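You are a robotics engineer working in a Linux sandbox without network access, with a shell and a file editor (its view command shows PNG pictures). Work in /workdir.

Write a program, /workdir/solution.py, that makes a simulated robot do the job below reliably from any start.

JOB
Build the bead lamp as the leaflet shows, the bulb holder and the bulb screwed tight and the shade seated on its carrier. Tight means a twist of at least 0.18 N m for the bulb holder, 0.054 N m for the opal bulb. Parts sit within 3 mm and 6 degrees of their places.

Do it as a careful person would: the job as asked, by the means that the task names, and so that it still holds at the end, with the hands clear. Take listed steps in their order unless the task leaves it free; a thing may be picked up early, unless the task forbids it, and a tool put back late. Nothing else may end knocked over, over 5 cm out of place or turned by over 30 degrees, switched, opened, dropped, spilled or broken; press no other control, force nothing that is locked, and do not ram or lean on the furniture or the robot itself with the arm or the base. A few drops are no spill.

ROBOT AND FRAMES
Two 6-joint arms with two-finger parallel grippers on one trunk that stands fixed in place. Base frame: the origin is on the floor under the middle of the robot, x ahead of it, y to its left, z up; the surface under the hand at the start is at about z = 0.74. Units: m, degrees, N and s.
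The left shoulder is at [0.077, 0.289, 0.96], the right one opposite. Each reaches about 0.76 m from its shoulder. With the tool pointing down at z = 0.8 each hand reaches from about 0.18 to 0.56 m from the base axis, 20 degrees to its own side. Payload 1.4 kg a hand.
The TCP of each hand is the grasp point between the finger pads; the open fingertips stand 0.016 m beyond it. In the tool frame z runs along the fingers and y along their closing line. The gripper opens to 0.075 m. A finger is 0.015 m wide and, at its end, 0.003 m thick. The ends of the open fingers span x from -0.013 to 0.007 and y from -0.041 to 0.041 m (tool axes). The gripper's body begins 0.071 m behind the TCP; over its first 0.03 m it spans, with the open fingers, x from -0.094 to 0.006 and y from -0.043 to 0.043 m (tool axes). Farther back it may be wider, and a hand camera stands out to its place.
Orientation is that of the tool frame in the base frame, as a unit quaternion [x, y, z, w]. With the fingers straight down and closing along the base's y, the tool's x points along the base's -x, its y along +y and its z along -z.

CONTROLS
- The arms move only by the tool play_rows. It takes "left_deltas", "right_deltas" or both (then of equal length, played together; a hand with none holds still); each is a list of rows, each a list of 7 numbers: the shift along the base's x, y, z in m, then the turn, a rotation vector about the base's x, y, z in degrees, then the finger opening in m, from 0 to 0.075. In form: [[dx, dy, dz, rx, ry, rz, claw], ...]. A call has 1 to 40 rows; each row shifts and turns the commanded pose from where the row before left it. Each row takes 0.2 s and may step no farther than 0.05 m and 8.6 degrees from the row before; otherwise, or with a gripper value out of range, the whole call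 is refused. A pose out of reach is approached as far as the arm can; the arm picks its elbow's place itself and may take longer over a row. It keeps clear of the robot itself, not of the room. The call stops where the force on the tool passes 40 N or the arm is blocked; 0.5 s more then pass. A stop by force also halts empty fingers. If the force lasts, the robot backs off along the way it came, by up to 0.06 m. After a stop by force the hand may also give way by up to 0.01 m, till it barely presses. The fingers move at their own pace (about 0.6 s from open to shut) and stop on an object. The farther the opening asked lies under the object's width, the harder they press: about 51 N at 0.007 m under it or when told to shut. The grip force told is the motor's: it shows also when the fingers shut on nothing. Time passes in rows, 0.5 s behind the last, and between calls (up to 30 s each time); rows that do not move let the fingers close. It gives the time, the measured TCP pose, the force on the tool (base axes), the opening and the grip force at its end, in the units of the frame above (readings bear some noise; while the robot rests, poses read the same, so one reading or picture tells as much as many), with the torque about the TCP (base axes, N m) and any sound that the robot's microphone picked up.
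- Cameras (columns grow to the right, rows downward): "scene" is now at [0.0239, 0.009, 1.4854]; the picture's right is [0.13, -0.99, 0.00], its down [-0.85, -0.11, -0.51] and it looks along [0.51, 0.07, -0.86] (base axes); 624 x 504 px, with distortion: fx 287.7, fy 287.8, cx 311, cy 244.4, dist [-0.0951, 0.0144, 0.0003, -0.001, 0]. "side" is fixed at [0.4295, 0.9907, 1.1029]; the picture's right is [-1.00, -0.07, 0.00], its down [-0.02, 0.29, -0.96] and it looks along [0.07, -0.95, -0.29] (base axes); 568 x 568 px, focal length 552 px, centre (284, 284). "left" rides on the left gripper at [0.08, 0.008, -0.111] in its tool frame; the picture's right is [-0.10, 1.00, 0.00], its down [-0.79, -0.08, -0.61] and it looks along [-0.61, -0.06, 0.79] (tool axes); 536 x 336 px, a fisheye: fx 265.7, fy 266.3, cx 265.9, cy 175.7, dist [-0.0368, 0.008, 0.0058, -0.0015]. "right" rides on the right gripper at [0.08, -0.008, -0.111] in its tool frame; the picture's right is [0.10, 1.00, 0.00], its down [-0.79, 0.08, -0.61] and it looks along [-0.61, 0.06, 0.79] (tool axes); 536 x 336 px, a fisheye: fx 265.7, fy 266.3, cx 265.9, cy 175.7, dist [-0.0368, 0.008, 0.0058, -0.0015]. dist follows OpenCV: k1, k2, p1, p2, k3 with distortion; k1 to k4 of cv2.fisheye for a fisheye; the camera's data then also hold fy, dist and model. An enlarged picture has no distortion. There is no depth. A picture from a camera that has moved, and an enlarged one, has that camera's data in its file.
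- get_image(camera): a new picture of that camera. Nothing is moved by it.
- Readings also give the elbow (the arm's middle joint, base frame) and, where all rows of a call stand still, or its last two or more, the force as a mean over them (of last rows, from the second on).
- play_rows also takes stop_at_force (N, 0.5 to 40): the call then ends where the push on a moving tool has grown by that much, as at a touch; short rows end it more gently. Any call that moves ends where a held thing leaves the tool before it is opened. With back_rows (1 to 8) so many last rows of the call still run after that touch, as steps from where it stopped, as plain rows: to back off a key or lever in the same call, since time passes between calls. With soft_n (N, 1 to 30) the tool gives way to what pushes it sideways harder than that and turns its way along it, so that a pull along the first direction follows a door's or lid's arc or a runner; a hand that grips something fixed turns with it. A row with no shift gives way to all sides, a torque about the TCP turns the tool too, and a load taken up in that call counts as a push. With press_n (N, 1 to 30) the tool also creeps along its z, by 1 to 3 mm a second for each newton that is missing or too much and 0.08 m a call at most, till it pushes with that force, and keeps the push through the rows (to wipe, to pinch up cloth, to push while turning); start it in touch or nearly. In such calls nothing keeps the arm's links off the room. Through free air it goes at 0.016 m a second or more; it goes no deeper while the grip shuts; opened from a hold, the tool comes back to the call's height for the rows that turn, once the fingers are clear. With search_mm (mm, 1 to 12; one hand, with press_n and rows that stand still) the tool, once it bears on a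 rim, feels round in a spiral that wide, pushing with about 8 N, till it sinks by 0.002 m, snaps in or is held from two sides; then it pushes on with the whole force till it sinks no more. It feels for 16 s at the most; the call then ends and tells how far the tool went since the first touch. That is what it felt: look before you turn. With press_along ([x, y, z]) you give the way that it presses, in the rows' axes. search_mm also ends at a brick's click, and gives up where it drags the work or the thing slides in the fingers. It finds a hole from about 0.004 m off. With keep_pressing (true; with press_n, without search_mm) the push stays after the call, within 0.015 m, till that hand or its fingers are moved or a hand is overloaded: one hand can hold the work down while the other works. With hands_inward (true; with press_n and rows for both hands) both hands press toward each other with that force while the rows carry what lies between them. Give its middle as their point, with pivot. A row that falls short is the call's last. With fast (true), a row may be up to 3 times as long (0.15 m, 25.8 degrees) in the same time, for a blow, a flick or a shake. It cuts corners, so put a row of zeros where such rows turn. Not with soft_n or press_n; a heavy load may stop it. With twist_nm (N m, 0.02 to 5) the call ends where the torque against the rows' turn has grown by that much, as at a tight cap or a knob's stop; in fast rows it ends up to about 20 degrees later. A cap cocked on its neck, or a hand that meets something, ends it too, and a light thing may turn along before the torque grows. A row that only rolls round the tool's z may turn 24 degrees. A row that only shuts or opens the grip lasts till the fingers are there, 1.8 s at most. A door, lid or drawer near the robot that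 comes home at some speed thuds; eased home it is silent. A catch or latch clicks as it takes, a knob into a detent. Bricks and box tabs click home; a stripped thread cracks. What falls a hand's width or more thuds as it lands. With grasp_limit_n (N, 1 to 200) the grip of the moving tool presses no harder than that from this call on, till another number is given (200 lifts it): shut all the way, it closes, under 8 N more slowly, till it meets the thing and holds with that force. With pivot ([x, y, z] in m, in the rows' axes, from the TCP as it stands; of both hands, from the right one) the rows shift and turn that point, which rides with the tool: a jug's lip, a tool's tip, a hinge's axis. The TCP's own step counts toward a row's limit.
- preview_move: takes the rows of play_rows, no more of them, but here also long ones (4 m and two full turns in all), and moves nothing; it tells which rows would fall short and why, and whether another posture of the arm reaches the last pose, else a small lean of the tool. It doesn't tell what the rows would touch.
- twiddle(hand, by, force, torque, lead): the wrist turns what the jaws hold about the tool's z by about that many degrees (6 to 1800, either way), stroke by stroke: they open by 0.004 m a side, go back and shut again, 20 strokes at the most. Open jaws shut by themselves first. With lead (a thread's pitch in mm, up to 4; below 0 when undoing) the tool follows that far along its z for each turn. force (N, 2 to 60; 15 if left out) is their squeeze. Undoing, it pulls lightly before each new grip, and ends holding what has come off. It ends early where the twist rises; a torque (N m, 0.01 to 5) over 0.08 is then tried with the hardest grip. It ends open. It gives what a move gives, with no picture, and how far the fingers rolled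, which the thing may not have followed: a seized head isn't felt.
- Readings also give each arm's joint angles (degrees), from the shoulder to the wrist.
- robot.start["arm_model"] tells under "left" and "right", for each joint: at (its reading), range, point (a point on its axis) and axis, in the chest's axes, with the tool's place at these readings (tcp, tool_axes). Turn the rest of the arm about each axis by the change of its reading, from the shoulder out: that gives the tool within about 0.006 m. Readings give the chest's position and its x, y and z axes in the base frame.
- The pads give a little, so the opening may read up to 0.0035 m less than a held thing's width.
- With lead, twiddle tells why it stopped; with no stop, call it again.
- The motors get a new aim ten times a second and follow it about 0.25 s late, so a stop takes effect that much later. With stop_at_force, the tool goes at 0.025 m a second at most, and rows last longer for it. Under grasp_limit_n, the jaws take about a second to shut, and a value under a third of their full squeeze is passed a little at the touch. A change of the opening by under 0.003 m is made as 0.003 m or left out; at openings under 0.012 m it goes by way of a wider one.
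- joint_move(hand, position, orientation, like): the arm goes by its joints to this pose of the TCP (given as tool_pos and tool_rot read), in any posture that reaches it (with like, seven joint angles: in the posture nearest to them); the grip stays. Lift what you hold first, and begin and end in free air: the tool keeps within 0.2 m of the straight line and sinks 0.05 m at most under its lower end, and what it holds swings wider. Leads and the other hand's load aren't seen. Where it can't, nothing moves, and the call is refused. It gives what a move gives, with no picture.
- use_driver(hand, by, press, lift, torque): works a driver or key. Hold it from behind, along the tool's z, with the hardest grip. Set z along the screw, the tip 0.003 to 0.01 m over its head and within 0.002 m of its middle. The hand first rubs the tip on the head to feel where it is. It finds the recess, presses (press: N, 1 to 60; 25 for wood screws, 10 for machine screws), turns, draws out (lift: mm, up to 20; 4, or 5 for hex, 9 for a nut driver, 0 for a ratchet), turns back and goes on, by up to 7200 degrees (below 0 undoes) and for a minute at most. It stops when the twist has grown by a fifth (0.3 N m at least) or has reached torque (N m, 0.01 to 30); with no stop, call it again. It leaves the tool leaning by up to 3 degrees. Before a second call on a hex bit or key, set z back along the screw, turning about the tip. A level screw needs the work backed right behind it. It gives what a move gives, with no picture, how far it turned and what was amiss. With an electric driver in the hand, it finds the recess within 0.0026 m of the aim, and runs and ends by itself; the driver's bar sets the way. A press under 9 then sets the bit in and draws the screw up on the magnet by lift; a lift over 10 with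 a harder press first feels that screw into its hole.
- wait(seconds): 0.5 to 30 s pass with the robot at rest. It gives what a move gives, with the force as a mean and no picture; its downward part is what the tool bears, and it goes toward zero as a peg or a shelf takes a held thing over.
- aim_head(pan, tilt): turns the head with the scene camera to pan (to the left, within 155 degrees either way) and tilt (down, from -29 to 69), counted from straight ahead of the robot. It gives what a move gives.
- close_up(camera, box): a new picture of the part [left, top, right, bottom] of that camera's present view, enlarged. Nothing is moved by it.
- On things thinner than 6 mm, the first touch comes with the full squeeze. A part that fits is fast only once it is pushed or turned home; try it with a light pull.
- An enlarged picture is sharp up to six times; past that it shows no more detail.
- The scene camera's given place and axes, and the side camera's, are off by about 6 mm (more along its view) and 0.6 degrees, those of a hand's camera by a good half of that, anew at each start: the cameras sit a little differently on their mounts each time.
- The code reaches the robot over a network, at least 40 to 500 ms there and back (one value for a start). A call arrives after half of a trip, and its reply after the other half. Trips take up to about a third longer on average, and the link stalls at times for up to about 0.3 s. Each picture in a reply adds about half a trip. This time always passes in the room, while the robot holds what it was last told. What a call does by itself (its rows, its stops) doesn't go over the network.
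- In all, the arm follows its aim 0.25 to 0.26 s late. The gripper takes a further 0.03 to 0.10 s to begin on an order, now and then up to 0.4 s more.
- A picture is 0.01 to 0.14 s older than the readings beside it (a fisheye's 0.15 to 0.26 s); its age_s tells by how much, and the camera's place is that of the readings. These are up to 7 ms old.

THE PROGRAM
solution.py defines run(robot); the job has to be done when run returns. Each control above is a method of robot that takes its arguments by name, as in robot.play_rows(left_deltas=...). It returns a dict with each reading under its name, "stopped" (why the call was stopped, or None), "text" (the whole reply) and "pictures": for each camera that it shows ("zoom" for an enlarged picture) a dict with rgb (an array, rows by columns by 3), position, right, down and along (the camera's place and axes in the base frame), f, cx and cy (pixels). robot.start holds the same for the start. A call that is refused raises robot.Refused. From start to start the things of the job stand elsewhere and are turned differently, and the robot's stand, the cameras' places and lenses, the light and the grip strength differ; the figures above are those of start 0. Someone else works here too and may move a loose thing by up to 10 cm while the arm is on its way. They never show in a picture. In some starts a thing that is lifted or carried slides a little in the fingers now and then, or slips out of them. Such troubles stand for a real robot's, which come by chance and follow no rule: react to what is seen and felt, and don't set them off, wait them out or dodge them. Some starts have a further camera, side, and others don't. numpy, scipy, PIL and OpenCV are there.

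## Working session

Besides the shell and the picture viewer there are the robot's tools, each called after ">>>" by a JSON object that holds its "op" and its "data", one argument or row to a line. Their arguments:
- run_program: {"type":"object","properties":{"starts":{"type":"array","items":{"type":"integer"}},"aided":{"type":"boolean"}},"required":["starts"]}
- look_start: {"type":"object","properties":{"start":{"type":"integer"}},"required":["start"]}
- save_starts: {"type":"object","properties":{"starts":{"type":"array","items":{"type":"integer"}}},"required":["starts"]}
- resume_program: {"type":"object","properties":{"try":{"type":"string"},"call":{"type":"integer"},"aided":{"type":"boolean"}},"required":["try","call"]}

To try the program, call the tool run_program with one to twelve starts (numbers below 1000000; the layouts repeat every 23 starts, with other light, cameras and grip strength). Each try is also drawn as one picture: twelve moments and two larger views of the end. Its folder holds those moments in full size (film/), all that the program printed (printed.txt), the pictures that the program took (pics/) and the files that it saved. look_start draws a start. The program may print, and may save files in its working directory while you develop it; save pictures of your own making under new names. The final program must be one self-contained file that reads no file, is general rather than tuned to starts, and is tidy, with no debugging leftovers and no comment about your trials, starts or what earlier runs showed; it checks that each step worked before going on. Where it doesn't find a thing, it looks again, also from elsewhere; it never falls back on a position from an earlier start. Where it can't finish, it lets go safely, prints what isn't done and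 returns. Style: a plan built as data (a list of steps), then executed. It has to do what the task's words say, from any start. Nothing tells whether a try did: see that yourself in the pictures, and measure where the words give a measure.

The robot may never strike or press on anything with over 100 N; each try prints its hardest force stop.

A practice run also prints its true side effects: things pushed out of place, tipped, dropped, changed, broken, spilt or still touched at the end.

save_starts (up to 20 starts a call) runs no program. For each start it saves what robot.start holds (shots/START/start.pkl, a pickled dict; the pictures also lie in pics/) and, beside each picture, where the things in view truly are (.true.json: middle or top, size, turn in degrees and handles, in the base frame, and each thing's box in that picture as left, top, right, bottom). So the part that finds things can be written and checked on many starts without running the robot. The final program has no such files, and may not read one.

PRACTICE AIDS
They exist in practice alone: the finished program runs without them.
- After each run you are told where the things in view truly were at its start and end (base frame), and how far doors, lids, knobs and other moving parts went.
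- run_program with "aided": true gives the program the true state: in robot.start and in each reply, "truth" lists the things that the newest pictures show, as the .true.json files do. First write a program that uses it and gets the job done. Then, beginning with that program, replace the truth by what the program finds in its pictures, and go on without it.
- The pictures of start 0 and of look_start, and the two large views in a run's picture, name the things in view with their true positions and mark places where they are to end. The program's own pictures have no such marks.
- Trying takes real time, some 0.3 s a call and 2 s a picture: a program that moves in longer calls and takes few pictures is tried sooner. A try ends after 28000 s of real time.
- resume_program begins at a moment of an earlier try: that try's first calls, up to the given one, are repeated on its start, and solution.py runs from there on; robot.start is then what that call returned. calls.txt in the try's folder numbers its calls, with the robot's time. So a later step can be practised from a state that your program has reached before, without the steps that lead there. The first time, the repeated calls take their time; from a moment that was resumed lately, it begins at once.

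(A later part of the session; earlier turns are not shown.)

```bash
cd /workdir; cat src/i_grasp.py src/j_plan.py src/f_room.py
```

```text
from h_scene import *

# Where a part is gripped: height on its axis, how far that lies beyond the TCP, width (m), force (N).
GRIPS = {
    "foot": (0.135, 0.0, 0.0097, 60),
    "blue": (0.019, 0.001, 0.0576, 40),
    "cream": (0.0165, 0.003, 0.0516, 40),
    "red": (0.0145, 0.005, 0.0456, 40),
    "green": (0.012, 0.0075, 0.0396, 40),
    "carrier": (0.010, 0.010, 0.026, 30),
    "holder": (0.028, 0.008, 0.0262, 30),
    "bulb": (GLOBE, 0.003, 0.0448, 18),
    "shade": (0.126, 0.003, 0.0534, 20),
}
LEANS = np.radians(np.arange(-135, 136, 3))
SPINS = pose(about(UP, np.radians(np.arange(0, 360, 15))))
BACK, DROP = 0.07, 0.008
STRETCHED = math.radians(-56)


def gape(name):
    """How wide the fingers open for a part."""
    return min(OPEN, GRIPS[name][2] + 0.028)


def leaning(leans):
    """Tool poses at the origin that lean by these degrees from straight down, at all headings."""
    return (SPINS[:, None] @ pose(about(Y, np.radians(leans)) @ np.diag([-1.0, 1, -1]))).reshape(-1, 4, 4)


def clear_of(pieces, poses, opening):
    """Which of the tool poses, and the way into them, leave the hand clear of the pieces."""
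    balls = hand_balls(opening)
    points = apply(np.array([poses, backed(poses, 0.02)]), balls[:, :3])
    free = Thing("part", pieces).distance(points.reshape(-1, 3)).reshape(points.shape[:-1]) - balls[:, 3]
    return free.min((0, 2)) > 0.001


@cache
def grasps(name):
    """Tool poses in a part's own axes, at all leans against its axis. The bulb's globe can be taken askew too."""
    height, depth, width, _ = GRIPS[name]
    poses = pose(about(Y, -LEANS) @ np.diag([-1.0, 1, -1]), height * UP) @ pose(p=[0.001, 0, -depth])
    if name == "carrier":
        poses = SPINS[3] @ poses
    if name == "bulb":
        ups = about(Y, np.radians([-71, 71]))[..., 2]
        askew = np.vstack([turned(poses[poses[:, :3, 2] @ up < -0.55][::2], about(up, turn), height * UP)
                           for up in ups for turn in np.radians([-54, -36, -18, 18, 36, 54])])
        poses = np.vstack([poses, askew[clear_of(SHAPES[name][1:], askew, width)]])
    return poses[clear_of(SHAPES[name], poses, gape(name))]


def upright(T):
    return abs(T[2, 2]) > 0.9


def alike(name, T):
    """The poses in which a part looks as at T, and in which it can be gripped along its y."""
    if upright(T) or name == "carrier":
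        poses = T @ (SPINS[::6] if name == "carrier" else SPINS)
    else:
        y = unit(np.cross(UP, T[:3, 2]))
        poses = pose(np.c_[np.cross(y, T[:3, 2]), y, T[:3, 2]], T[:3, 3]) @ SPINS[::12]
    if name in BEADS and not upright(T):
        poses = np.vstack([poses, poses @ pose(about(Y, np.pi), 2 * GRIPS[name][0] * UP)])
    return poses


def lying(thing, T):
    """The poses in which a part at T can be taken. The fingertips may graze what it is perched on."""
    return alike(thing.name, shifted(T, 0.004 * thing.perched * UP))


def effort(room, arm, stages, opening, things, checked):
    """How awkward it is for an arm to pass through each series of tool poses; infinite if it cannot.

    stages has the series along its first axis; the first few (checked) must be clear of the things."""
    shape = stages.shape[1:-2]
    stages = stages.reshape(len(stages), -1, 4, 4)
    cost = np.full(stages.shape[1], np.inf)
    wrists = apply(stages[0], -TOOL[None])[:, 0] - arm.origin[:3, 3]
    near = np.linalg.norm(stages[0, :, :2, 3] - arm.origin[:2, 3], axis=1)
    able = np.flatnonzero((near > 0.17) & (stages[0, :, 2, 2] < 0.1) & (np.linalg.norm(wrists, axis=1) < 0.61))
    if len(able):
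        q, spare = arm.solve(stages[:, able])
        spare = np.minimum(spare, q[..., 2] - STRETCHED).min(0)
        keep = (spare > (0 if arm.held is None else -0.025)) & (np.ptp(q, axis=0).max(1) < 1.0)
        able, q, spare = able[keep], q[:, keep], spare[keep]
    if len(able):
        centres, radii = arm_balls(arm, q[0], opening)
        keep = (centres[..., 2] - radii).min(1) > TABLE
        able, q, spare = able[keep], q[:, keep], spare[keep]
    if len(able):
        free = np.min([room.clearance(arm, q[k], opening, things=things, floor=0.012) for k in range(checked)], 0)
        wrist = q[0, :, 4:] ** 2 @ [0.3, 0.15]
        cost[able] = np.where(free > 0.001, wrist + 0.14 / (spare + 0.04) + 150 * np.maximum(0.012 - free, 0)
                              + 10 * np.maximum(0.03 - free, 0) + 0.6 * (1 + stages[0, able, 2, 2]), np.inf)
    return cost.reshape(shape)


def around(room, thing):
    return [other for other in room.standing() if other is not thing]


def sunk(T, opening):
    """How far a hand at each of these poses must be raised to clear the table."""
    balls = hand_balls(opening)
    return (TABLE + 0.0005 - T[..., 2, 3] - (T[..., 2, :3] @ balls[:, :3].T - balls[:, 3]).min(-1)).clip(0)


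def table_effort(room, arm, thing, poses, grips, drop=0.0):
    """For each grip and each pose of a part on the table: the effort of taking or leaving it there.

    Where the hand would touch the table, the part may be let go up to drop (m) higher."""
    T = poses[None] @ grips[:, None]
    rise = np.minimum(sunk(T, gape(thing.name)), drop) if drop else np.zeros(T.shape[:2])
    T = shifted(T, rise[..., None] * UP)
    stages = np.array([T, backed(T, BACK / 2), backed(T, BACK), shifted(T, 0.03 * UP)])
    return effort(room, arm, stages, gape(thing.name), around(room, thing), 3) + 400 * rise


def best_leaving(room, arm, poses, more=0.0):
    """Of these poses on the table, the easiest for the held part, tilted a little if need be; and its effort."""
    grip, tilts = inv(arm.grip), np.array([0, -3, 3, -7, 7])
    grips = np.array([turned(grip, about(grip[:3, 1], math.radians(a)), grip[:3, 3]) for a in tilts])
    cost = table_effort(room, arm, arm.held, poses, grips, DROP) + 0.4 * np.abs(tilts)[:, None] + more
    tilt, best = np.unravel_index(cost.argmin(), cost.shape)
    return poses[best] @ grips[tilt] @ arm.grip, cost.min()


def on_lamp(room, height):
    """The poses of a part at a height on the lamp's axis."""
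    return pose(p=room.things["foot"].at(height)) @ SPINS


def lamp_effort(room, arm, thing, grips):
    """For each grip and each of a part's poses on the lamp: the effort of putting it there."""
    meet, leave, _ = LEVELS[thing.name]
    T = on_lamp(room, leave)[None] @ grips[:, None]
    over = shifted(T, (meet - leave + 0.02) * UP)
    stages = np.array([T, backed(T, 0.04), over, (T + over) / 2])
    return effort(room, arm, stages, gape(thing.name), around(room, thing), 2)
from i_grasp import *

HANDLING, CLEARING = 3.0, 1.5


def elbow_room(room, points, things, heights=(0.01, 0.15)):
    """How far places on the table, at these heights over it, lie from the things and from the table's edge."""
    free = [thing.distance(points + z * UP, 0.3) for thing in things + room.fixtures[1:] for z in heights]
    return np.min(free + [points[:, 0] - room.front + 0.015], 0)


def places(room, step):
    x, y = np.meshgrid(np.arange(room.front + 0.06, 0.56, step), np.arange(-0.44, 0.5, step))
    return np.c_[x.ravel(), y.ravel(), np.full(x.size, TABLE)]


def free_spots(room, thing):
    """The x and y of a few places, spread over the table, with room for a part."""
    points = places(room, 0.02)
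    free = elbow_room(room, points, around(room, thing)) - thing.radius
    if room.site is not None and thing.name != "foot":
        free = np.minimum(free, np.linalg.norm(points - room.site, axis=1) - thing.radius - 0.11)
    shifts = []
    for aim in [(0.34, y) for y in (-0.32, -0.16, 0, 0.16, 0.32)] + [(0.44, y) for y in (-0.25, 0, 0.25)]:
        score = np.minimum(free, 0.07) - 0.25 * np.linalg.norm(points[:, :2] - aim, axis=1) - (free < 0.012)
        for shift in shifts:
            score -= np.linalg.norm(points[:, :2] - shift[:2], axis=1) < 0.06
        if score.max() > -0.5:
            shifts.append(points[score.argmax()] * [1, 1, 0])
    return shifts


def stops(room, thing):
    """Where a part can be put down on its way: for each stop, the poses that are alike there."""
    tilts = {"holder": (0, 90), "bulb": (71,)}.get(thing.name, (0,))
    if thing.name == "shade" and not upright(thing.T):
        tilts = PATCHES["shade"][3]
    poses = np.vstack([rests(thing.name, tilt, 30) for tilt in tilts])
    return [alike(thing.name, shifted(T, shift)) for shift in free_spots(room, thing) for T in poses]


def stop_efforts(room, arm, thing, nodes, grips):
    """The least effort for each grip at each of the stops."""
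    cost = table_effort(room, arm, thing, np.vstack(nodes), grips)
    return np.minimum.reduceat(cost, np.cumsum([0] + [len(node) for node in nodes[:-1]]), axis=1)


class Way:
    """The cheapest way of a part to its goal, with stops on the table for a change of grip or hand.

    goal(arm, grips) gives the effort at the goal for each grip and each of the poses there."""

    def __init__(self, room, thing, goal):
        self.room, self.thing, self.goal = room, thing, goal
        self.grips = grasps(thing.name)
        self.ends = np.array([goal(arm, self.grips).min(1) for arm in room.arms])
        self.nodes, self.rest = [], np.zeros(0)

    def add_stops(self):
        """Work out the stops and the effort that remains from each."""
        self.nodes = stops(self.room, self.thing)
        if not self.nodes:
            return
        efforts = np.array([stop_efforts(self.room, arm, self.thing, self.nodes, self.grips) for arm in self.room.arms])
        for _ in range(4):
            self.rest = (efforts + self.ends[..., None]).min((0, 1)) + HANDLING
            self.ends = np.minimum(self.ends, (efforts + self.rest).min(2))

    def start(self):
        """The arm to take the part with, the part's pose, and the tool's pose in the part's axes."""
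        poses = lying(self.thing, self.thing.T)
        here = np.array([table_effort(self.room, arm, self.thing, poses, self.grips) for arm in self.room.arms])
        if (here.min(2) + self.ends).min() > here.min() + HANDLING + 1.5:
            self.add_stops()
        cost = here + self.ends[..., None]
        side, grip, spin = np.unravel_index(cost.argmin(), cost.shape)
        if not np.isfinite(cost.min()):
            raise Trouble("no hand can get the %s to its place" % self.thing.name)
        return self.room.arms[side], poses[spin], self.grips[grip]

    def onward(self, arm):
        """The pose at which the arm should put the part down, or None if it can take it to its goal."""
        direct = self.goal(arm, inv(arm.grip)[None]).min()
        if direct > HANDLING + 3 and not self.nodes:
            self.add_stops()
        if self.nodes:
            rest = np.repeat(self.rest, [len(node) for node in self.nodes])
            stop, cost = best_leaving(self.room, arm, np.vstack(self.nodes), rest)
            if cost < direct:
                return stop
        if not np.isfinite(direct):
            raise Trouble("the %s lies badly in the fingers" % self.thing.name)
        return None


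def watch_posture(room, arm, point, postures, crossed=None):
    """A posture from which an arm's camera sees a point from the side while the other arm passes the postures.

    It looks across the sight of a camera at the place crossed, or else of the other arm's."""
    other = room.other(arm)
    bearing, rise, apart, lean = (a.ravel() for a in np.meshgrid(
        np.radians(np.arange(0, 360, 15)), np.radians([12, 22, 32]), [0.22, 0.26, 0.31], np.radians([10, 22, 34, 46])))
    R = about(UP, bearing) @ about(Y, -lean) @ np.diag([-1.0, 1, -1])
    rays = (about(UP, bearing) @ about(Y, rise))[..., 0]
    T = pose(R, point - apart[:, None] * rays - R @ arm.mount[:3, 3])
    loads = [] if other.held is None else other.model.forward(postures) @ other.grip
    things = room.standing() + [Thing("load", other.held.pieces, P) for P in loads]
    cost = effort(room, arm, T[None], OPEN, things, 1)
    able = np.flatnonzero(np.isfinite(cost))
    if not len(able):
        return None
    T, rays, q = T[able], rays[able], arm.solve(T[able])[0]
    seen = apply(inv(T @ arm.mount), point[None])[:, 0]
    below = np.degrees(np.arctan2(seen[:, 1], seen[:, 2]))
    theirs = ((other.model.forward(postures[0]) @ other.mount)[:3, 3] if crossed is None else crossed) - point
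    across = np.abs(np.cross(unit(rays * [1, 1, 0]), unit(theirs * [1, 1, 0]))[:, 2])
    free = np.min([room.apart(arm, q, p) for p in postures] + [room.clearance(arm, q, OPEN, None, things) + 0.01], 0)
    passing = np.min([room.apart(arm, q + t * (arm.q - q)) for t in (0.15, 0.3, 0.45)], 0)
    cost = cost[able] + 4 * (1 - across) + 12 * apart[able] + rise[able] + 0.2 * np.maximum(np.abs(below + 4) - 14, 0)
    cost += np.where(free < 0.03, np.inf, 60 * (0.06 - free).clip(0)) + 100 * (0.04 - passing).clip(0)
    cost += 0.3 * np.abs(q - arm.q).max(1)
    hiding = [Thing("hand", finger_pieces(other.opening), other.model.forward(postures[0]))]
    hiding += [thing for thing in room.standing() if thing not in room.lamp]
    lower = point[None]
    if len(loads):
        lower = apply(loads[0], other.held.dots[other.held.dots[:, 2] < other.held.middle[2]])
    best = np.argsort(cost)[:min(60, np.isfinite(cost).sum())]
    for i in best:
        eye, front = (T[i] @ arm.mount)[:3, 3], point - 0.02 * rays[i] - [[0, 0, 0], [0, 0, 0.02]]
        blocked = any(thing.hides(eye, front, 0.002).any() for thing in hiding)
        cost[i] += np.inf if blocked else 4 * hiding[0].hides(eye, lower, 0.002).mean()
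    for i in best[np.argsort(cost[best])][:2]:
        if np.isfinite(cost[i]) and room.route(arm, q[i]) is not None:
            return q[i]
    return None


def crowding(thing, points):
    """How much a thing would be in the way of a lamp at these places."""
    free = thing.distance(points + 0.01 * UP, 0.3)
    wish = 0.15 if thing.name in SCREWED else 0.12 if thing.name in ("shade", "leaflet") else 0.1
    return 30 * (wish - free).clip(0) + 1000 * (0.084 - free).clip(0)


def site_costs(room, points):
    """How ill places on the table suit the lamp, for the arms' reach and for what must be cleared away."""
    near, far = np.sort([np.linalg.norm(points[:, :2] - arm.origin[:2, 3], axis=1) for arm in room.arms], 0)
    cost = 40 * (near - 0.37).clip(0) + 300 * (near - 0.425).clip(0) + 100 * (0.25 - near).clip(0)
    cost += 25 * (far - 0.48).clip(0) + 500 * (room.front + 0.072 - points[:, 0]).clip(0)
    for thing in around(room, room.things["foot"]) + room.fixtures[1:]:
        cost += np.minimum(crowding(thing, points), CLEARING if thing.name in GRIPS else np.inf)
    return cost
from e_arm import *

READY = np.radians([0, -15, -15, 80, 0, 0])
PARKED = {"left": np.radians([55, -15, 22, 80, 0, 0]), "right": np.radians([-40, -15, 22, 80, 0, 0])}


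def trunk():
    """The robot's platform, neck and shoulders: boxes (x from, x to, y, half width, z from, z to) in mm."""
    boxes = [(-200, 165, 0, 420, 600, 895), (-200, 30, 0, 60, 895, 1600),
             (5, 107, -289, 52, 895, 1010), (5, 107, 289, 52, 895, 1010)]
    return Thing("trunk", [prism([(a, low), (b, low), (b, high), (a, high)], y - half, y + half, None)
                           for a, b, y, half, low, high in boxes])


def hand_balls(opening):
    """Balls (x, y, z, radius) in tool axes that cover a hand with the room it should keep."""
    finger = [(-5, 1, 15.5, 2.5), (2.5, 1, 15.5, 2.5), (-11.5, 1.5, 12, 2.5), (5.5, 1.5, 12, 2.5), (-3, 2, 4, 3),
              (-19, 2.5, 0, 4), (5, 3, -2, 4.5), (-30, 3, -14, 5), (-11, 4, -14, 6), (3, 5, -17, 7), (-42, 4, -28, 6),
              (-19, 6, -32, 8), (1, 8, -34, 9), (-56, 6, -44, 8), (-28, 9, -50, 11), (0, 13, -52, 12),
              (-73, 6, -53, 8), (-89, 3, -57, 7), (-89, 16, -57, 7), (-40, 15, -62, 12), (-2, 17, -66, 13)]
    balls = [(x, side * (500 * opening + y), z, r) for x, y, z, r in finger for side in (1, -1)]
    balls += [(x, y, -82, 16) for x in np.linspace(-83, -4, 5) for y in np.linspace(-34, 34, 4)]
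    balls += [(x, y, -72, 5) for x in (-93, 5) for y in (-42, -14, 14, 42)]
    balls += [(-44, y, -105, 40) for y in (-25, 25)] + [(-44, 0, -135, 45), (-44, 0, -170, 52)]
    balls += [(x, 0, -122, 19) for x in (10, 35, 60)] + [(89, y, -122, 24) for y in (-9, 9)]
    return np.array(balls) / 1000


def arm_balls(arm, q, opening):
    """Centres and radii of the balls that cover an arm in each of these postures."""
    T, points, _ = chain(q)
    hand = hand_balls(opening)
    links = [points[:, i] + t * (points[:, i + 1] - points[:, i])
             for i, t in ((1, 0.7), (2, 0), (2, 0.25), (2, 0.5), (2, 0.75), (3, 0), (3, 0.5))]
    centres = np.concatenate([apply(T @ arm.model.tool, hand[:, :3]), np.stack(links, 1)], 1)
    return apply(arm.model.base, centres), np.r_[hand[:, 3], [0.055] * len(links)]


class Room:
    """What stands where, and the arms' ways through it."""

    def __init__(self, robot):
        self.robot = robot
        self.arms = [Arm(robot, side) for side in ("right", "left")]
        self.things, self.lamp, self.lost = {}, [], set()
        self.fixtures = [trunk()]
        self.front, self.head, self.site = 0.3, None, None
        self.random = np.random.default_rng(0)

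    def other(self, arm):
        return self.arms[arm is self.arms[0]]

    def bearer(self, thing):
        return next((arm for arm in self.arms if arm.held is thing), None)

    def square_up(self):
        """Set the things flat on the table, and the lamp's parts on its axis: seated, unless still unscrewed."""
        for thing in self.standing():
            if thing not in self.lamp[1:] and not thing.perched:
                axis = thing.axis if abs(thing.axis[2]) < 0.98 else np.sign(thing.axis[2]) * UP
                thing.T = grounded(thing, straightened(thing, axis, thing.at(0)))
        for thing in self.lamp[1:]:
            if thing.name != "shade":
                level = thing.level if thing.name in SCREWED and not thing.tight else LEVELS[thing.name][2]
                thing.T = straightened(thing, UP, self.lamp[0].at(level))
        for arm in self.arms:
            arm.square_grip()

    def standing(self):
        """The things that no hand holds."""
        return [t for t in self.things.values() if self.bearer(t) is None]

    def clearance(self, arm, q, opening, load=None, things=None, floor=0.0):
        """The free room (m) round an arm in each posture. A load is a thing with its pose in tool axes.

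        The table counts as that much farther off as floor says."""
        centres, radii = arm_balls(arm, q, opening)
        if load is not None:
            thing, grip = load
            centres = np.concatenate([centres, apply(arm.model.forward(q) @ grip, thing.dots)], 1)
            radii = np.r_[radii, np.zeros(len(thing.dots))]
        points = centres.reshape(-1, 3)
        free = np.minimum(points[:, 2] - TABLE + floor, 0.72 - np.abs(points[:, 1] - 0.07))
        low, high = points.min(0) - 0.1, points.max(0) + 0.1
        if things is None:
            things = [thing for thing in self.things.values() if thing is not arm.held]
        for thing in things + self.fixtures:
            if (thing.centre + thing.radius > low).all() and (thing.centre - thing.radius < high).all():
                free = np.minimum(free, thing.distance(points, 0.1))
        return (free.reshape(len(q), -1) - radii).min(1)

    def apart(self, arm, q, posture=None):
        """How far an arm in each posture stays from the other arm, as it stands or in the given posture.

        The robot itself keeps its cuffs well apart; once it has balked, it is left more room."""
        other = self.other(arm)
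        mine, a = arm_balls(arm, q, arm.opening)
        theirs, b = arm_balls(other, (other.q if posture is None else posture)[None], other.opening)
        cuffs = np.linalg.norm(mine[:, -2] - theirs[0, -2], axis=1) - 0.225
        mine, a, theirs, b = mine[:, a > 0.011], a[a > 0.011], theirs[0, b > 0.011], b[b > 0.011]
        free = (np.linalg.norm(mine[:, :, None] - theirs, axis=3) - a[:, None] - b).min((1, 2))
        return np.minimum(free, cuffs) - 0.025 * (arm.balked or other.balked)

    def raised(self, arm, q, rise):
        T = arm.model.forward(q)
        out = (T[:3, 3] - arm.origin[:3, 3]) * [1, 1, 0]
        pull = np.clip(np.linalg.norm(out) - 0.38, -rise / 3, rise / 2)
        return np.clip(arm.solve(shifted(T, rise * UP - pull * unit(out)))[0], LOWEST + 0.06, HIGHEST - 0.06)

    def ways(self, arm, start, goal):
        """Lists of postures by way of which an arm might go, the simplest first."""
        yield [start, goal]
        for rise in (0.05, 0.1, 0.16, 0.24):
            a, b = self.raised(arm, start, rise), self.raised(arm, goal, rise)
            yield [start, self.raised(arm, (start + goal) / 2, rise), goal]
            yield [start, a, goal]
            yield [start, b, goal]
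            yield [start, a, b, goal]
        a, b = (np.r_[q[0], READY[1:4], q[4:]] for q in (start, goal))
        yield [start, a, b, goal]
        for _ in range(60):
            via = [self.raised(arm, q, self.random.uniform(0, 0.25)) + self.random.normal(0, 0.2, 6)
                   for q in (start, goal)]
            yield [start, *np.clip(via, LOWEST + 0.06, HIGHEST - 0.06), goal]

    def route(self, arm, goal, upright=False):
        """A clear path of postures from where an arm is to the goal, or None."""
        load = None if arm.held is None else (arm.held, arm.grip)
        best, best_score = None, -1.0
        for way in self.ways(arm, arm.q, goal):
            path = np.vstack([np.linspace(a, b, int(np.abs(b - a).max() / 0.05) + 2) for a, b in zip(way, way[1:])])
            T = arm.model.forward(path)
            free = np.minimum(self.clearance(arm, path, arm.opening, load), self.apart(arm, path) - 0.02)
            ends = [min(0.7 * free[k], free[k] - 0.003) + 0.2 * np.linalg.norm(T[:, :3, 3] - T[k, :3, 3], axis=1)
                    for k in (0, -1)]
            score = (free - np.minimum(np.minimum(*ends), 0.028)).min()
            if upright:
                score = min(score, ((T @ arm.grip)[:, 2, 2].min() - 0.975) / 4)
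            if score > best_score and free.min() > min(0.004, free[0] - 0.003, max(free[-1], 0.0) - 0.003):
                best, best_score = path, score
            if best_score >= 0:
                break
        return best

    def travel(self, arm, goal, pace=1.0, upright=False):
        """Take an arm to a posture, round whatever is in its way."""
        path = self.route(arm, goal, upright)
        if path is None:
            raise Trouble("the %s arm has no clear way" % arm.side)
        stopped = arm.follow(path, pace)
        if stopped:
            raise Trouble("the %s arm was stopped on its way: %s" % (arm.side, stopped))

    def park(self, arm):
        if np.abs(arm.q - PARKED[arm.side]).max() > 0.15:
            self.travel(arm, PARKED[arm.side])
```

```bash
cd /workdir; for f in $(grep -l "lamp is not where" runs/*/log.txt 2>/dev/null); do echo $f $(grep "SAVED\|lamp is not where" $f | grep -B1 "lamp is not" | cut -c1-60 | tr '\n' ' '); done; grep -l "lamp is not where" runs/*/printed.txt
```

```text
runs/032_start75/log.txt SAVED blue 30 TROUBLE t=91 the lamp is not where it was @ thread>hover>see
runs/032_start76/log.txt SAVED blue 30 TROUBLE t=78 the lamp is not where it was @ thread>hover>see
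runs/041_start136/log.txt SAVED blue 97 TROUBLE t=116 the lamp is not where it was @ thread>hover>se
runs/032_start75/printed.txt
runs/032_start76/printed.txt
runs/041_start136/printed.txt
runs/043_start205/printed.txt
runs/044_start215/printed.txt
runs/044_start218/printed.txt
```

```bash
cd /workdir; cat src/e_arm.py; cat src/g_look.py
```

```text
from d_fit import *

UPPER_ARM, FOREARM, WRIST = np.array([0, 0, 0.264]), np.array([0.245, 0, 0.06]), np.array([0.074, 0, 0])
TOOL = np.array([0.044, 0, 0.1663])
TOOL_AXES = np.array([[0, 0, 1], [0, 1, 0], [-1, 0, 0.0]])
LOWEST, HIGHEST = np.radians([[-110, -60, -66, -85, -76, -114], [110, 112, 76, 85, 76, 114]])
FRICTION = np.radians([0.22, 0.58, 0.38, 0.33, 0.42, 0.42])
STIFFNESS = np.array([80, 80, 80, 9, 10, 10.0])
OPEN = 0.075


def chain(q):
    """Tool poses for joint angles q, with a point on and the direction of each joint's axis.

    All is counted from the point of the first axis that lies level with the shoulder."""
    R1 = about(UP, q[..., 0])
    R2, R3, R4 = (R1 @ about(Y, q[..., 1:k].sum(-1)) for k in (2, 3, 4))
    R5 = R4 @ about(UP, q[..., 4])
    R = R5 @ about(X, q[..., 5]) @ TOOL_AXES
    shoulder = 0.02 * R1[..., 0]
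    elbow = shoulder + R2 @ UPPER_ARM
    cuff = elbow + R3 @ FOREARM
    wrist = cuff + R4 @ WRIST
    points = np.stack([0 * wrist, shoulder, elbow, cuff, wrist, wrist], -2)
    axes = np.stack([R1[..., 2], R1[..., 1], R1[..., 1], R1[..., 1], R4[..., 2], R5[..., 0]], -2)
    return pose(R, wrist + R @ TOOL), points, axes


def joints(T):
    """The joint angles of tool poses; those out of reach come with a straight elbow."""
    wrist = T[..., :3, 3] - T[..., :3, :3] @ TOOL
    q1 = np.arctan2(wrist[..., 1], wrist[..., 0])
    Q = about(UP, -q1) @ T[..., :3, :3] @ TOOL_AXES.T
    pitch = np.arctan2(-Q[..., 2, 0], Q[..., 0, 0])
    out = np.hypot(wrist[..., 0], wrist[..., 1]) - 0.02 - WRIST[0] * np.cos(pitch)
    up = wrist[..., 2] + WRIST[0] * np.sin(pitch)
    a, b = UPPER_ARM[2], np.linalg.norm(FOREARM)
    bend = np.arccos(np.clip((out * out + up * up - a * a - b * b) / (2 * a * b), -1, 1))
    q2 = np.arctan2(out, up) - np.arctan2(b * np.sin(bend), a + b * np.cos(bend))
    q3 = bend - math.atan2(FOREARM[0], FOREARM[2])
    return np.stack([q1, q2, q3, pitch - q2 - q3, np.arcsin(np.clip(Q[..., 1, 0], -1, 1)),
                     np.arctan2(-Q[..., 1, 2], Q[..., 1, 1])], -1)


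def levers(q):
    """The lever (m) of the hand's weight about each joint."""
    T, points, axes = chain(q)
    middle = T[..., :3, 3] + T[..., :3, :3] @ [-0.03, 0, -0.085]
    return (np.cross(middle[..., None, :] - points, -UP) * axes).sum(-1)


class Calibration:
    """A Kalman filter for how an arm truly stands against what its motors read.

    Its rows: the base's and the tool's misplacement, and for each joint an offset,
    a sag under weight, a backlash, and a rest that holds only near the last look."""

    SPREAD = np.array([[0.009, 0.009, 0.007, 0.015, 0.02, 0.015],
                       [0.0015, 0.0015, 0.0015, 0.007, 0.007, 0.007],
                       np.radians([1.5, 1.5, 1.5, 1.8, 1.8, 3.0]),
                       np.radians([0.0, 2.0, 2.0, 3.0, 3.0, 3.0]),
                       np.radians([0.1, 0.05, 0.05, 0.06, 0.08, 0.1]),
                       np.radians([0.1, 0.1, 0.12, 0.18, 0.18, 0.2])])

    def __init__(self, origin):
        self.origin, self.strain = origin, 1.0
        self.x = np.zeros((6, 6))
        self.x[4, 0] = -math.radians(0.2)
        self.P = np.diag(self.SPREAD.ravel() ** 2)

    @property
    def base(self):
        return self.origin @ pose(rot(self.x[0, 3:]), self.x[0, :3])

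    @property
    def tool(self):
        return pose(rot(self.x[1, 3:]), self.x[1, :3])

    def errors(self, q, sense):
        """How far the links stand from the motors, which last turned in this sense."""
        return self.x[2] + self.x[3] * levers(q) + self.x[4] * sense + self.x[5]

    def angles(self, motors, sense):
        return motors + self.errors(motors + self.errors(motors, sense), sense)

    def forward(self, q):
        return self.base @ chain(q)[0] @ self.tool

    def inverse(self, T):
        return joints(inv(self.base) @ T @ inv(self.tool))

    def rates(self, q, sense):
        """How the tool shifts and turns with each of the filter's values."""
        T, points, axes = chain(q)
        turns = np.r_[np.cross(axes, T[:3, 3] - points).T, axes.T]
        base = np.eye(6)
        base[:3, 3:] = np.cross(np.eye(3), T[:3, 3]).T
        H = np.hstack([base, np.kron(np.eye(2), T[:3, :3]), turns, turns * levers(q), turns * sense, turns])
        return np.kron(np.eye(2), self.base[:3, :3]) @ H

    def age(self, travel):
        """Let the local rest fade as the joints travel so many radians."""
        keep = np.ones((6, 6))
        keep[5] = math.exp(-travel / 0.5 - 0.03)
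        self.x *= keep
        keep = keep.ravel()
        self.P = self.P * np.outer(keep, keep) + np.diag((1 - keep ** 2) * (self.strain * self.SPREAD.ravel()) ** 2)

    def burden(self, heavy):
        """Put the bending under a heavy load down to the local rest, or forget it again."""
        self.strain = 5.0 if heavy else 1.0
        self.age(np.inf)

    def doubt(self, motors, sense):
        H = self.rates(self.angles(motors, sense), sense)
        return H @ self.P @ H.T

    def learn(self, motors, sense, T, cov):
        """Take in that the tool was seen at T, with this remaining covariance."""
        H = self.rates(self.angles(motors, sense), sense)
        S = H @ self.P @ H.T
        K = self.P @ H.T @ np.linalg.inv(S)
        for _ in range(3):
            self.x += (K @ gap(self.forward(self.angles(motors, sense)), T)).reshape(6, 6)
        self.P = self.P - K @ (S - cov) @ K.T


def finger_pieces(opening):
    """The gripper in tool axes: sections (z, x from, x to, thickness) in mm."""
    sections = [(16.9, -5.8, 3.1, 0.1), (13, -12.2, 6.7, 0.2), (-28, -39.3, 8.4, 10),
                (-46, -60, 8.4, 17.7), (-54, -94, 8.4, 21), (-71, -94, 8.4, 26)]
    pieces = [prism([(-94, -71), (8, -71), (8, -101), (-94, -101)], -45, 45, None),
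              prism([(-80, -101), (-8, -101), (-8, -220), (-80, -220)], -38, 38, None)]
    for side in (1, -1):
        for part, colour in ((sections[:3], "robot"), (sections[2:4], "robot"), (sections[3:], None)):
            points = [[x, side * (500 * opening + 0.9 + y), z] for z, low, high, thick in part
                      for x, y in ((low, 0), (high, 0), (high, thick), (low, 2.5))]
            pieces.append(Piece(np.array(points) / 1000, colour))
    return pieces


class Arm:
    """One arm: where it truly is, what it holds, and its moves."""

    def __init__(self, robot, side):
        start = robot.start
        self.robot, self.side = robot, side
        chest = pose(Rotation.from_matrix(np.array(start["chest axes"]).T).as_matrix(), start["chest position"])
        points = start["arm_model"][side]["point"]
        self.origin = chest @ pose(p=[points[0][0], points[0][1], points[1][2]])
        self.model = Calibration(self.origin)
        self.read(start)
        self.command, self.sense, self.bias = self.motors.copy(), np.zeros(6), np.zeros(6)
        self.claw, self.push = OPEN, np.zeros(6)
        self.mount = inv(self.reading) @ View(start["pictures"][side]).T
        self.held, self.grip, self.width = None, None, 0.0
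        self.tone, self.balked = None, False

    def read(self, reply):
        self.reading = pose(Rotation.from_quat(reply[self.side + "_tool_rot"]).as_matrix(),
                            reply[self.side + "_tool_pos"])
        self.motors = joints(inv(self.origin) @ self.reading)
        self.opening, self.twist = reply[self.side + "_opening"], reply[self.side + "_moment"][2]

    @property
    def q(self):
        return self.model.angles(self.motors, self.sense)

    @property
    def T(self):
        return self.model.forward(self.q)

    def solve(self, T):
        """Joint angles for tool poses, and the room (radians) that they leave to the joints' ends."""
        q = self.model.inverse(T)
        motors = q - self.model.x[2]
        return q, np.minimum(motors - LOWEST, HIGHEST - motors).min(-1)

    def nearest(self, T):
        """Joint angles within the joints' ranges that take the TCP to these poses, the tool leaning if it must."""
        low, high = LOWEST + self.model.x[2] + 0.02, HIGHEST + self.model.x[2] - 0.02
        q, goal = np.clip(self.model.inverse(T), low, high), inv(self.model.base) @ T @ inv(self.model.tool)
        for _ in range(4):
            now, points, axes = chain(q)
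            J = np.concatenate([np.cross(axes, now[..., None, :3, 3] - points), 0.03 * axes], -1)
            J *= ((q > low) & (q < high))[..., None]
            turn = rotvec(goal[..., :3, :3] @ np.swapaxes(now[..., :3, :3], -1, -2))
            miss = np.concatenate([goal[..., :3, 3] - now[..., :3, 3], 0.03 * turn], -1)
            step = np.linalg.solve(J @ np.swapaxes(J, -1, -2) + 1e-4 * np.eye(6), J @ miss[..., None])
            q = np.clip(q + step[..., 0], low, high)
        return q

    @property
    def hand(self):
        return Thing("hand", finger_pieces(self.opening), self.T)

    @property
    def links(self):
        points = apply(self.model.base, chain(self.q)[1][:5])
        cube = 0.05 * np.array(list(itertools.product((-1, 1), repeat=3)))
        return Thing("links", [Piece(np.vstack([a + cube, b + cube]), None) for a, b in zip(points, points[1:])])

    def carry(self):
        if self.held is not None:
            self.held.T = self.T @ self.grip

    def square_grip(self):
        """Set the held part midway between the pads and, unless they hold a globe, square to their closing line."""
        if self.held is not None:
            globe, axis = self.held.name == "bulb", self.grip[:3, 2]
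            point = apply(self.grip, (GLOBE if globe else -self.grip[:3, 3] @ axis) * UP)
            R = np.eye(3) if globe else turn_onto(axis, unit(axis * [1, 0, 1]))
            self.grip = shifted(turned(self.grip, R, point), -point[1] * Y)
            self.carry()

    def play(self, commands, rest=0, **options):
        """Send the motors through these angles, then stand for rest rows. Gives why it stopped."""
        commands = np.vstack([self.command] + list(commands))
        commands = np.vstack([commands] + [commands[-1]] * rest)
        T, rows = self.origin @ chain(commands)[0], []
        for A, B in zip(T, T[1:]):
            step = gap(A, B) * [1, 1, 1, 180 / np.pi, 180 / np.pi, 180 / np.pi]
            parts = int(max(np.linalg.norm(step[:3]) / 0.049, np.linalg.norm(step[3:]) / 8.5)) + 1
            rows += [np.r_[step / parts, self.claw].round(6)] * parts
        before, stopped = self.motors, None
        for part in np.array_split(rows, math.ceil(len(rows) / 40)):
            reply = self.robot.play_rows(**{self.side + "_deltas": part.tolist()}, **options)
            self.read(reply)
            stopped = reply["stopped"]
            self.balked |= "the other arm" in reply["text"]
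            if stopped:
                break
        self.command = self.motors if stopped else commands[-1]
        self.model.age(np.abs(self.motors - before).max())
        self.carry()
        if self.held is not None and (self.opening < self.width - 0.008 or "left the tool" in (stopped or "")):
            thing, self.held = self.held, None
            raise Trouble("the %s slipped out of the fingers" % thing.name)
        return stopped

    def jacobian(self, q, point=None):
        """How a point of the tool (the TCP if none) shifts and the tool turns with each joint."""
        T, points, axes = chain(q)
        point = T[:3, 3] if point is None else apply(inv(self.model.base), point)
        return np.kron(np.eye(2), self.model.base[:3, :3]) @ np.r_[np.cross(axes, point - points).T, axes.T]

    def follow(self, path, pace=1.0, push=None, free=True, rest=1, **options):
        """Move along a path of true joint angles, leading the motors by their friction and backlash.

        push is the force and torque that the tool comes to exert on the way. In free
        air the motors' lag at the end is noted, to be allowed for in the next move."""
        path = np.vstack([self.q, path])
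        T = chain(path)[0]
        rows = np.max([np.linalg.norm(np.diff(T[:, :3, 3], axis=0), axis=1) / 0.036,
                       np.linalg.norm(rotvec(T[1:, :3, :3] @ np.swapaxes(T[:-1, :3, :3], 1, 2)), axis=1) / 0.1,
                       np.abs(np.diff(path, axis=0)).max(1) / 0.11], 0) / pace
        rows = np.r_[0, np.cumsum(rows + 1e-9)]
        old, new = self.push, self.push if push is None else np.r_[push, np.zeros(6 - len(push))]
        count = int(max(rows[-1], np.linalg.norm(new - old) / 1.5))
        steps = np.ones(count + 1) if count < 2 else np.r_[0.5, np.ones(count), 0.5]
        times = np.cumsum(steps) / steps.sum()
        lag = self.command - self.motors - self.bias - old @ self.jacobian(path[0]) / STIFFNESS
        resting = (np.abs(lag) < 1.6 * FRICTION) & (old == new).all()
        aim, commands = path[0], []
        for time in times:
            q = np.array([np.interp(time * rows[-1], rows, path[:, j]) for j in range(6)])
            moves = (q - aim) * self.sense > np.where(resting, 0.0005, 0)
            moves |= np.abs(q - aim) > 0.0022
            resting &= ~moves
            self.sense, aim = np.where(moves, np.sign(q - aim), self.sense), np.where(moves, q, aim)
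            lead = FRICTION * self.sense + (old + time * (new - old)) @ self.jacobian(q) / STIFFNESS
            command = aim - self.model.errors(aim, self.sense) + self.bias + lead
            commands.append(np.where(resting, self.command, command))
        self.push = new
        stopped = self.play(commands, rest, **options)
        if free and not stopped:
            error = self.command - self.motors - lead - self.bias
            bias = self.bias + np.where(resting, 0, error - np.clip(error / 2, -0.0025, 0.0025))
            self.bias = np.clip(bias, -0.02, 0.02)
            if np.abs(path[-1] - path[0]).max() > 0.3:
                self.command = self.command - (bias - self.bias)
        return stopped

    def move(self, T, pace=0.5, **options):
        """Move the tool straight to a pose."""
        q, spare = self.solve(line(self.T, T, 12)[1:])
        if spare.min() < -0.045:
            raise Trouble("a place is out of the %s arm's reach" % self.side)
        return self.follow(q, pace, **options)

    def back_off(self, by):
        self.follow(self.nearest(line(self.T, backed(self.T, by), 6)[1:]), 0.5, np.zeros(3), rest=2)

    def settle(self, T, within=0.0007, point=None):
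        """Bring a point of the tool over its place at pose T. Each joint that moves adds
        an error of its own, so as few as will do are moved."""
        weights = np.array([1, 1, 0.3, 0.04, 0.04, 0.015])
        point = pose(p=np.zeros(3) if point is None else apply(inv(self.T), point))
        for _ in range(5):
            q, now = self.q, self.T @ point
            miss = weights * gap(now, T @ point)
            if np.linalg.norm(miss) < within:
                break
            if np.linalg.norm(miss) > 0.005:
                self.move(T, 0.4)
                continue
            J = weights[:, None] * self.jacobian(q, now[:3, 3])
            best, step = 0.8 * miss @ miss, None
            for used in itertools.product((0, 1), repeat=6):
                noise = (J * used * 0.3 * (FRICTION + 0.003)) ** 2
                dq = np.linalg.solve((J * used).T @ (J * used) + 1e-5 * np.eye(6), (J * used).T @ miss)
                expected = ((miss - J @ dq) ** 2).sum() + noise.sum()
                if expected < best:
                    best, step = expected, dq
            if step is None:
                break
            self.follow([q + step], 0.3)

    def set_claw(self, opening, force=None):
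        self.claw = float(np.clip(opening, 0, OPEN))
        return self.play([], 1, **({"grasp_limit_n": force} if force else {}))
from f_room import *


def table_tone(view, room, hiding):
    """The table's own tones in a picture, or None where too little of it shows."""
    x, y = np.meshgrid(np.arange(room.front + 0.02, 0.85, 0.015), np.arange(-0.47, 0.66, 0.015))
    P = np.c_[x.ravel(), y.ravel(), np.full(x.size, TABLE)]
    P = P[view.inside(view.project(P), 8) & (apply(inv(view.T), P)[:, 2] > 0.04)]
    for thing in hiding:
        P = P[~thing.hides(view.T[:3, 3], P, 0.006)]
    if len(P) < 25:
        return None
    tones = np.log(sample(view.image, view.project(P))) @ TONES
    return np.median(tones[tones[:, 0] > np.percentile(tones[:, 0], 75) - 0.45], 0).astype(np.float32)


def zoom_of(robot, view, box):
    """A new, enlarged picture of a part of a view."""
    zoom = View(robot.close_up(camera=view.name, box=[int(v) for v in box])["pictures"]["zoom"], view.name)
    zoom.T = view.T.copy()
    u, v = np.meshgrid(np.linspace(8, zoom.width - 8, 30), np.linspace(8, zoom.height - 8, 30))
    here = np.c_[u.ravel(), v.ravel()]
    there = view.pixels(np.c_[(here - zoom.centre) / zoom.focal, np.ones(len(here))])
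    both = view.inside(there, 2)
    change = np.log(sample(zoom.image, here[both]) / sample(view.image, there[both])) @ TONES
    zoom.table = (view.table + np.median(change, 0)).astype(np.float32)
    return zoom


def enlarge(robot, view, points):
    """An enlarged picture of that part of a view which shows the points, or None if it shows none."""
    uv = view.project(points)
    size = np.array([view.width, view.height])
    low, high = np.clip(uv.min(0), 0, size), np.clip(uv.max(0), 0, size)
    if (high - low).min() < 2:
        return None
    half = np.minimum(max(0.58 * (high - low).max(), 0.09 * view.width), size / 2)
    middle = np.clip((low + high) / 2, half, size - half)
    return zoom_of(robot, view, np.r_[middle - half, middle + half])


def resting(members, doubt):
    """The freedom of things on the table whose place is known within doubt (m)."""
    thing = members[0]
    turn = min(12.0, math.degrees(doubt / 0.025)) if len(members) == 1 else 0.3
    if thing.perched:
        return Free(members, thing.centre, spread(doubt, turn))
    if abs(thing.axis[2]) > 0.98:
        return Free(members, thing.T[:3, 3], spread([doubt, doubt, 0.0002], [0.03, 0.03, turn]))
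    return Free(members, thing.centre, spread([doubt, doubt, 0.0006], [0.7, 0.7, turn]))


def fitted(thing):
    """The freedom of a part on the lamp against the foot."""
    turn = math.degrees(thing.doubt / 0.025)
    tilt = turn if thing.name in ("holder", "bulb", "shade") else turn / 8
    side = thing.doubt if thing.name == "shade" else 0.0003
    return Free([thing], thing.T[:3, 3], spread([side, side, thing.doubt - 0.0007], [tilt, tilt, turn]))


def gripped(thing, T, slip):
    """The freedom of a thing that may have slipped so far (m) in the fingers of a tool at T."""
    slip += 0.0003
    turns = 3000 * slip if thing.name == "bulb" else [0.8, 2500 * slip, 0.8]
    return Free([thing], T[:3, 3], spread([slip, 0.0006, slip], turns, T[:3, :3]))


class Eye:
    """New pictures from an arm's camera, with how the arm stood. close gives points to be enlarged."""

    def __init__(self, room, arm, close=None):
        self.arm, self.hand, self.state = arm, arm.hand, (arm.motors, arm.sense)
        view = View(room.robot.get_image(camera=arm.side)["pictures"][arm.side], arm.side)
        view.T = arm.T @ arm.mount
        tone = table_tone(view, room, list(room.things.values()) + room.fixtures[1:] + [a.hand for a in room.arms])
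        view.table = arm.tone = tone if tone is not None else view.table if arm.tone is None else arm.tone
        zoom = None if close is None else enlarge(room.robot, view, close)
        self.views = [view] if zoom is None else [view, zoom]
        # Looks from one place repeat their errors, so a watching arm is never taken to be known exactly.
        self.prior, self.free = arm.model.doubt(*self.state) + (arm.held is None) * spread(0.0007, 0.06), None

    def find_mount(self):
        """Measure how the camera sits against its own open fingers."""
        view = self.views[0]
        free = Free([view], view.T[:3, 3], spread(0.003, 0.2))
        pairs = [(view, Thing("finger", self.hand.pieces[k:k + 3], self.hand.T)) for k in (2, 5)]
        if min(share for share, _ in fit(pairs, [free], search=0.012, reaches=(0.003, 0.002, 0.001))) > 0.5:
            self.arm.mount = inv(self.hand.T) @ view.T
        view.T = self.hand.T @ self.arm.mount

    def learn(self):
        """Correct the arm and its grip by where the pictures were found to be taken from."""
        if self.free is not None:
            self.arm.model.learn(*self.state, self.hand.T, self.free.cov)
        if self.arm.held is not None:
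            self.arm.grip = inv(self.hand.T) @ self.arm.held.T


def with_cap(share, views, bulb, others):
    """The bulb's share, with its cap counting for half where that is in view: the globe fits at any turn."""
    met = []
    for view in views:
        _, uv, normal, colour = outline(view, bulb, others)
        cap, gain = colour == "steel", view.f / np.linalg.norm(bulb.at(0) - view.T[:3, 3])
        if cap.any():
            met += list(snap(view, uv[cap], normal[cap], colour[cap], max(2.5, 0.001 * gain), gain)[1] > 0.3)
    return share if len(met) < 12 else (share + np.mean(met)) / 2


def match(room, eyes, slip=0.0):
    """Move the cameras and the things in view till their outlines lie on the pictures' edges.

    slip (m) is how far a held thing may have moved in the fingers. Gives for each thing
    in view the share of its outline that was seen where it is now taken to be."""
    views = [view for eye in eyes for view in eye.views]
    hands = [eye.hand for eye in eyes] + [arm.hand for arm in room.arms if all(arm is not e.arm for e in eyes)]
    everything = list(room.things.values()) + hands + room.fixtures[1:]
    pairs = [(v, t) for v in views for t in room.things.values() if len(outline(v, t, everything)[0]) >= 10]
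    before = [(member, member.T) for member in views + everything]
    shares = {}
    for _ in range(3):
        for member, T in before:
            member.T = T
        seen, frees = {thing for _, thing in pairs}, []
        doubts = [thing.doubt for thing in seen] + [slip]
        for eye in eyes:
            held = [] if eye.arm.held is None else [eye.arm.held]
            eye.free = Free(eye.views + [eye.hand] + held, eye.hand.T[:3, 3], eye.prior)
            frees += [eye.free] + [gripped(thing, eye.hand.T, slip) for thing in held]
            doubts.append(math.sqrt(np.trace(eye.prior[:3, :3]) + 0.04 * np.trace(eye.prior[3:, 3:])))
        if not pairs:
            break
        lamp = [thing for thing in room.standing() if thing in room.lamp]
        frees += [resting([thing], thing.doubt) for thing in room.standing() if thing in seen and thing not in lamp]
        if seen.intersection(lamp):
            frees += [resting(lamp, lamp[0].doubt)] + [fitted(thing) for thing in lamp[1:] if thing in seen]
        search = min(2.5 * max(doubts), 0.04) if max(doubts) > 0.0028 else 0.0
        reaches = (0.008, 0.004, 0.002, 0.001) if search > 0.02 else (0.004, 0.002, 0.001, 0.0006)
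        result = dict(zip(pairs, fit(pairs, frees, everything, search, reaches)))
        for thing in seen:
            met = np.array([value for pair, value in result.items() if pair[1] is thing])
            shares[thing] = float(met[:, 0] @ met[:, 1] / max(1, met[:, 1].sum()))
        kept = [pair for pair in pairs if shares[pair[1]] > 0.4]
        if len(kept) == len(pairs):
            break
        pairs = kept
    for thing in shares:
        if thing.name == "bulb":
            shares[thing] = with_cap(shares[thing], views, thing, everything)
    return shares, everything


def swings(T, point, axes, span, step):
    """Pose T turned about a point by up to span degrees about each of the axes."""
    turns = itertools.product(np.radians(np.arange(-span, span + 1, step)), repeat=len(axes))
    R = rot(np.array(list(turns)) @ np.array(axes))
    return pose(R, point - R @ point) @ T


def guess(room, views, thing, others):
    """The likeliest other pose of a thing, from slipping in the fingers or turning where it rests."""
    arm, search, poses = room.bearer(thing), 0.012, thing.T[None]
    if arm is not None and thing.name == "bulb":
        across = unit(np.cross(arm.T[:3, 1], thing.axis))
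        poses = swings(thing.T, thing.at(GLOBE), [across, np.cross(across, thing.axis)], 64, 8)
        globe, *stem = thing.pieces
        thing, search = Thing("bulb", [Piece(globe.hull.points, None)] + stem, thing.T), 0.004
    elif arm is not None:
        poses = swings(thing.T, arm.T[:3, 3], [arm.T[:3, 1]], 36, 6)
    elif thing.name == "carrier":
        poses = swings(thing.T, thing.at(0), [thing.axis], 45, 3)
    elif abs(thing.axis[2]) < 0.9:
        poses = swings(thing.T, thing.at(GLOBE) if thing.name == "bulb" else thing.centre, [UP], 48, 6)
    return ranked(views, thing, poses, others, search, 6.0)[0]


def look(room, arms, sought=None, close=None, slip=0.0):
    """Look through the arms' cameras and correct the arms, what they hold and the things in view.

    The sought thing is tried in other poses too. Gives the shares as match does."""
    room.square_up()
    eyes = [Eye(room, arm, close) for arm in arms]
    shares, everything = match(room, eyes, slip)
    if sought is not None and shares.get(sought, 1.0) < (0.8 if sought.name == "bulb" else 0.65):
        first = [(member, member.T) for member in everything + [v for eye in eyes for v in eye.views]]
        sought.T, sought.doubt = guess(room, [eye.views[-1] for eye in eyes], sought, everything), 0.006
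        again = match(room, eyes, max(slip, 0.005))[0]
        if again.get(sought, 0.0) > shares[sought]:
            shares = again
        else:
            for member, T in first:
                member.T = T
    for eye in eyes:
        eye.learn()
    for thing, share in shares.items():
        if share > 0.6 and min(np.linalg.norm(thing.centre - eye.views[0].T[:3, 3]) for eye in eyes) < 0.35:
            thing.doubt = 0.001
    return shares
```

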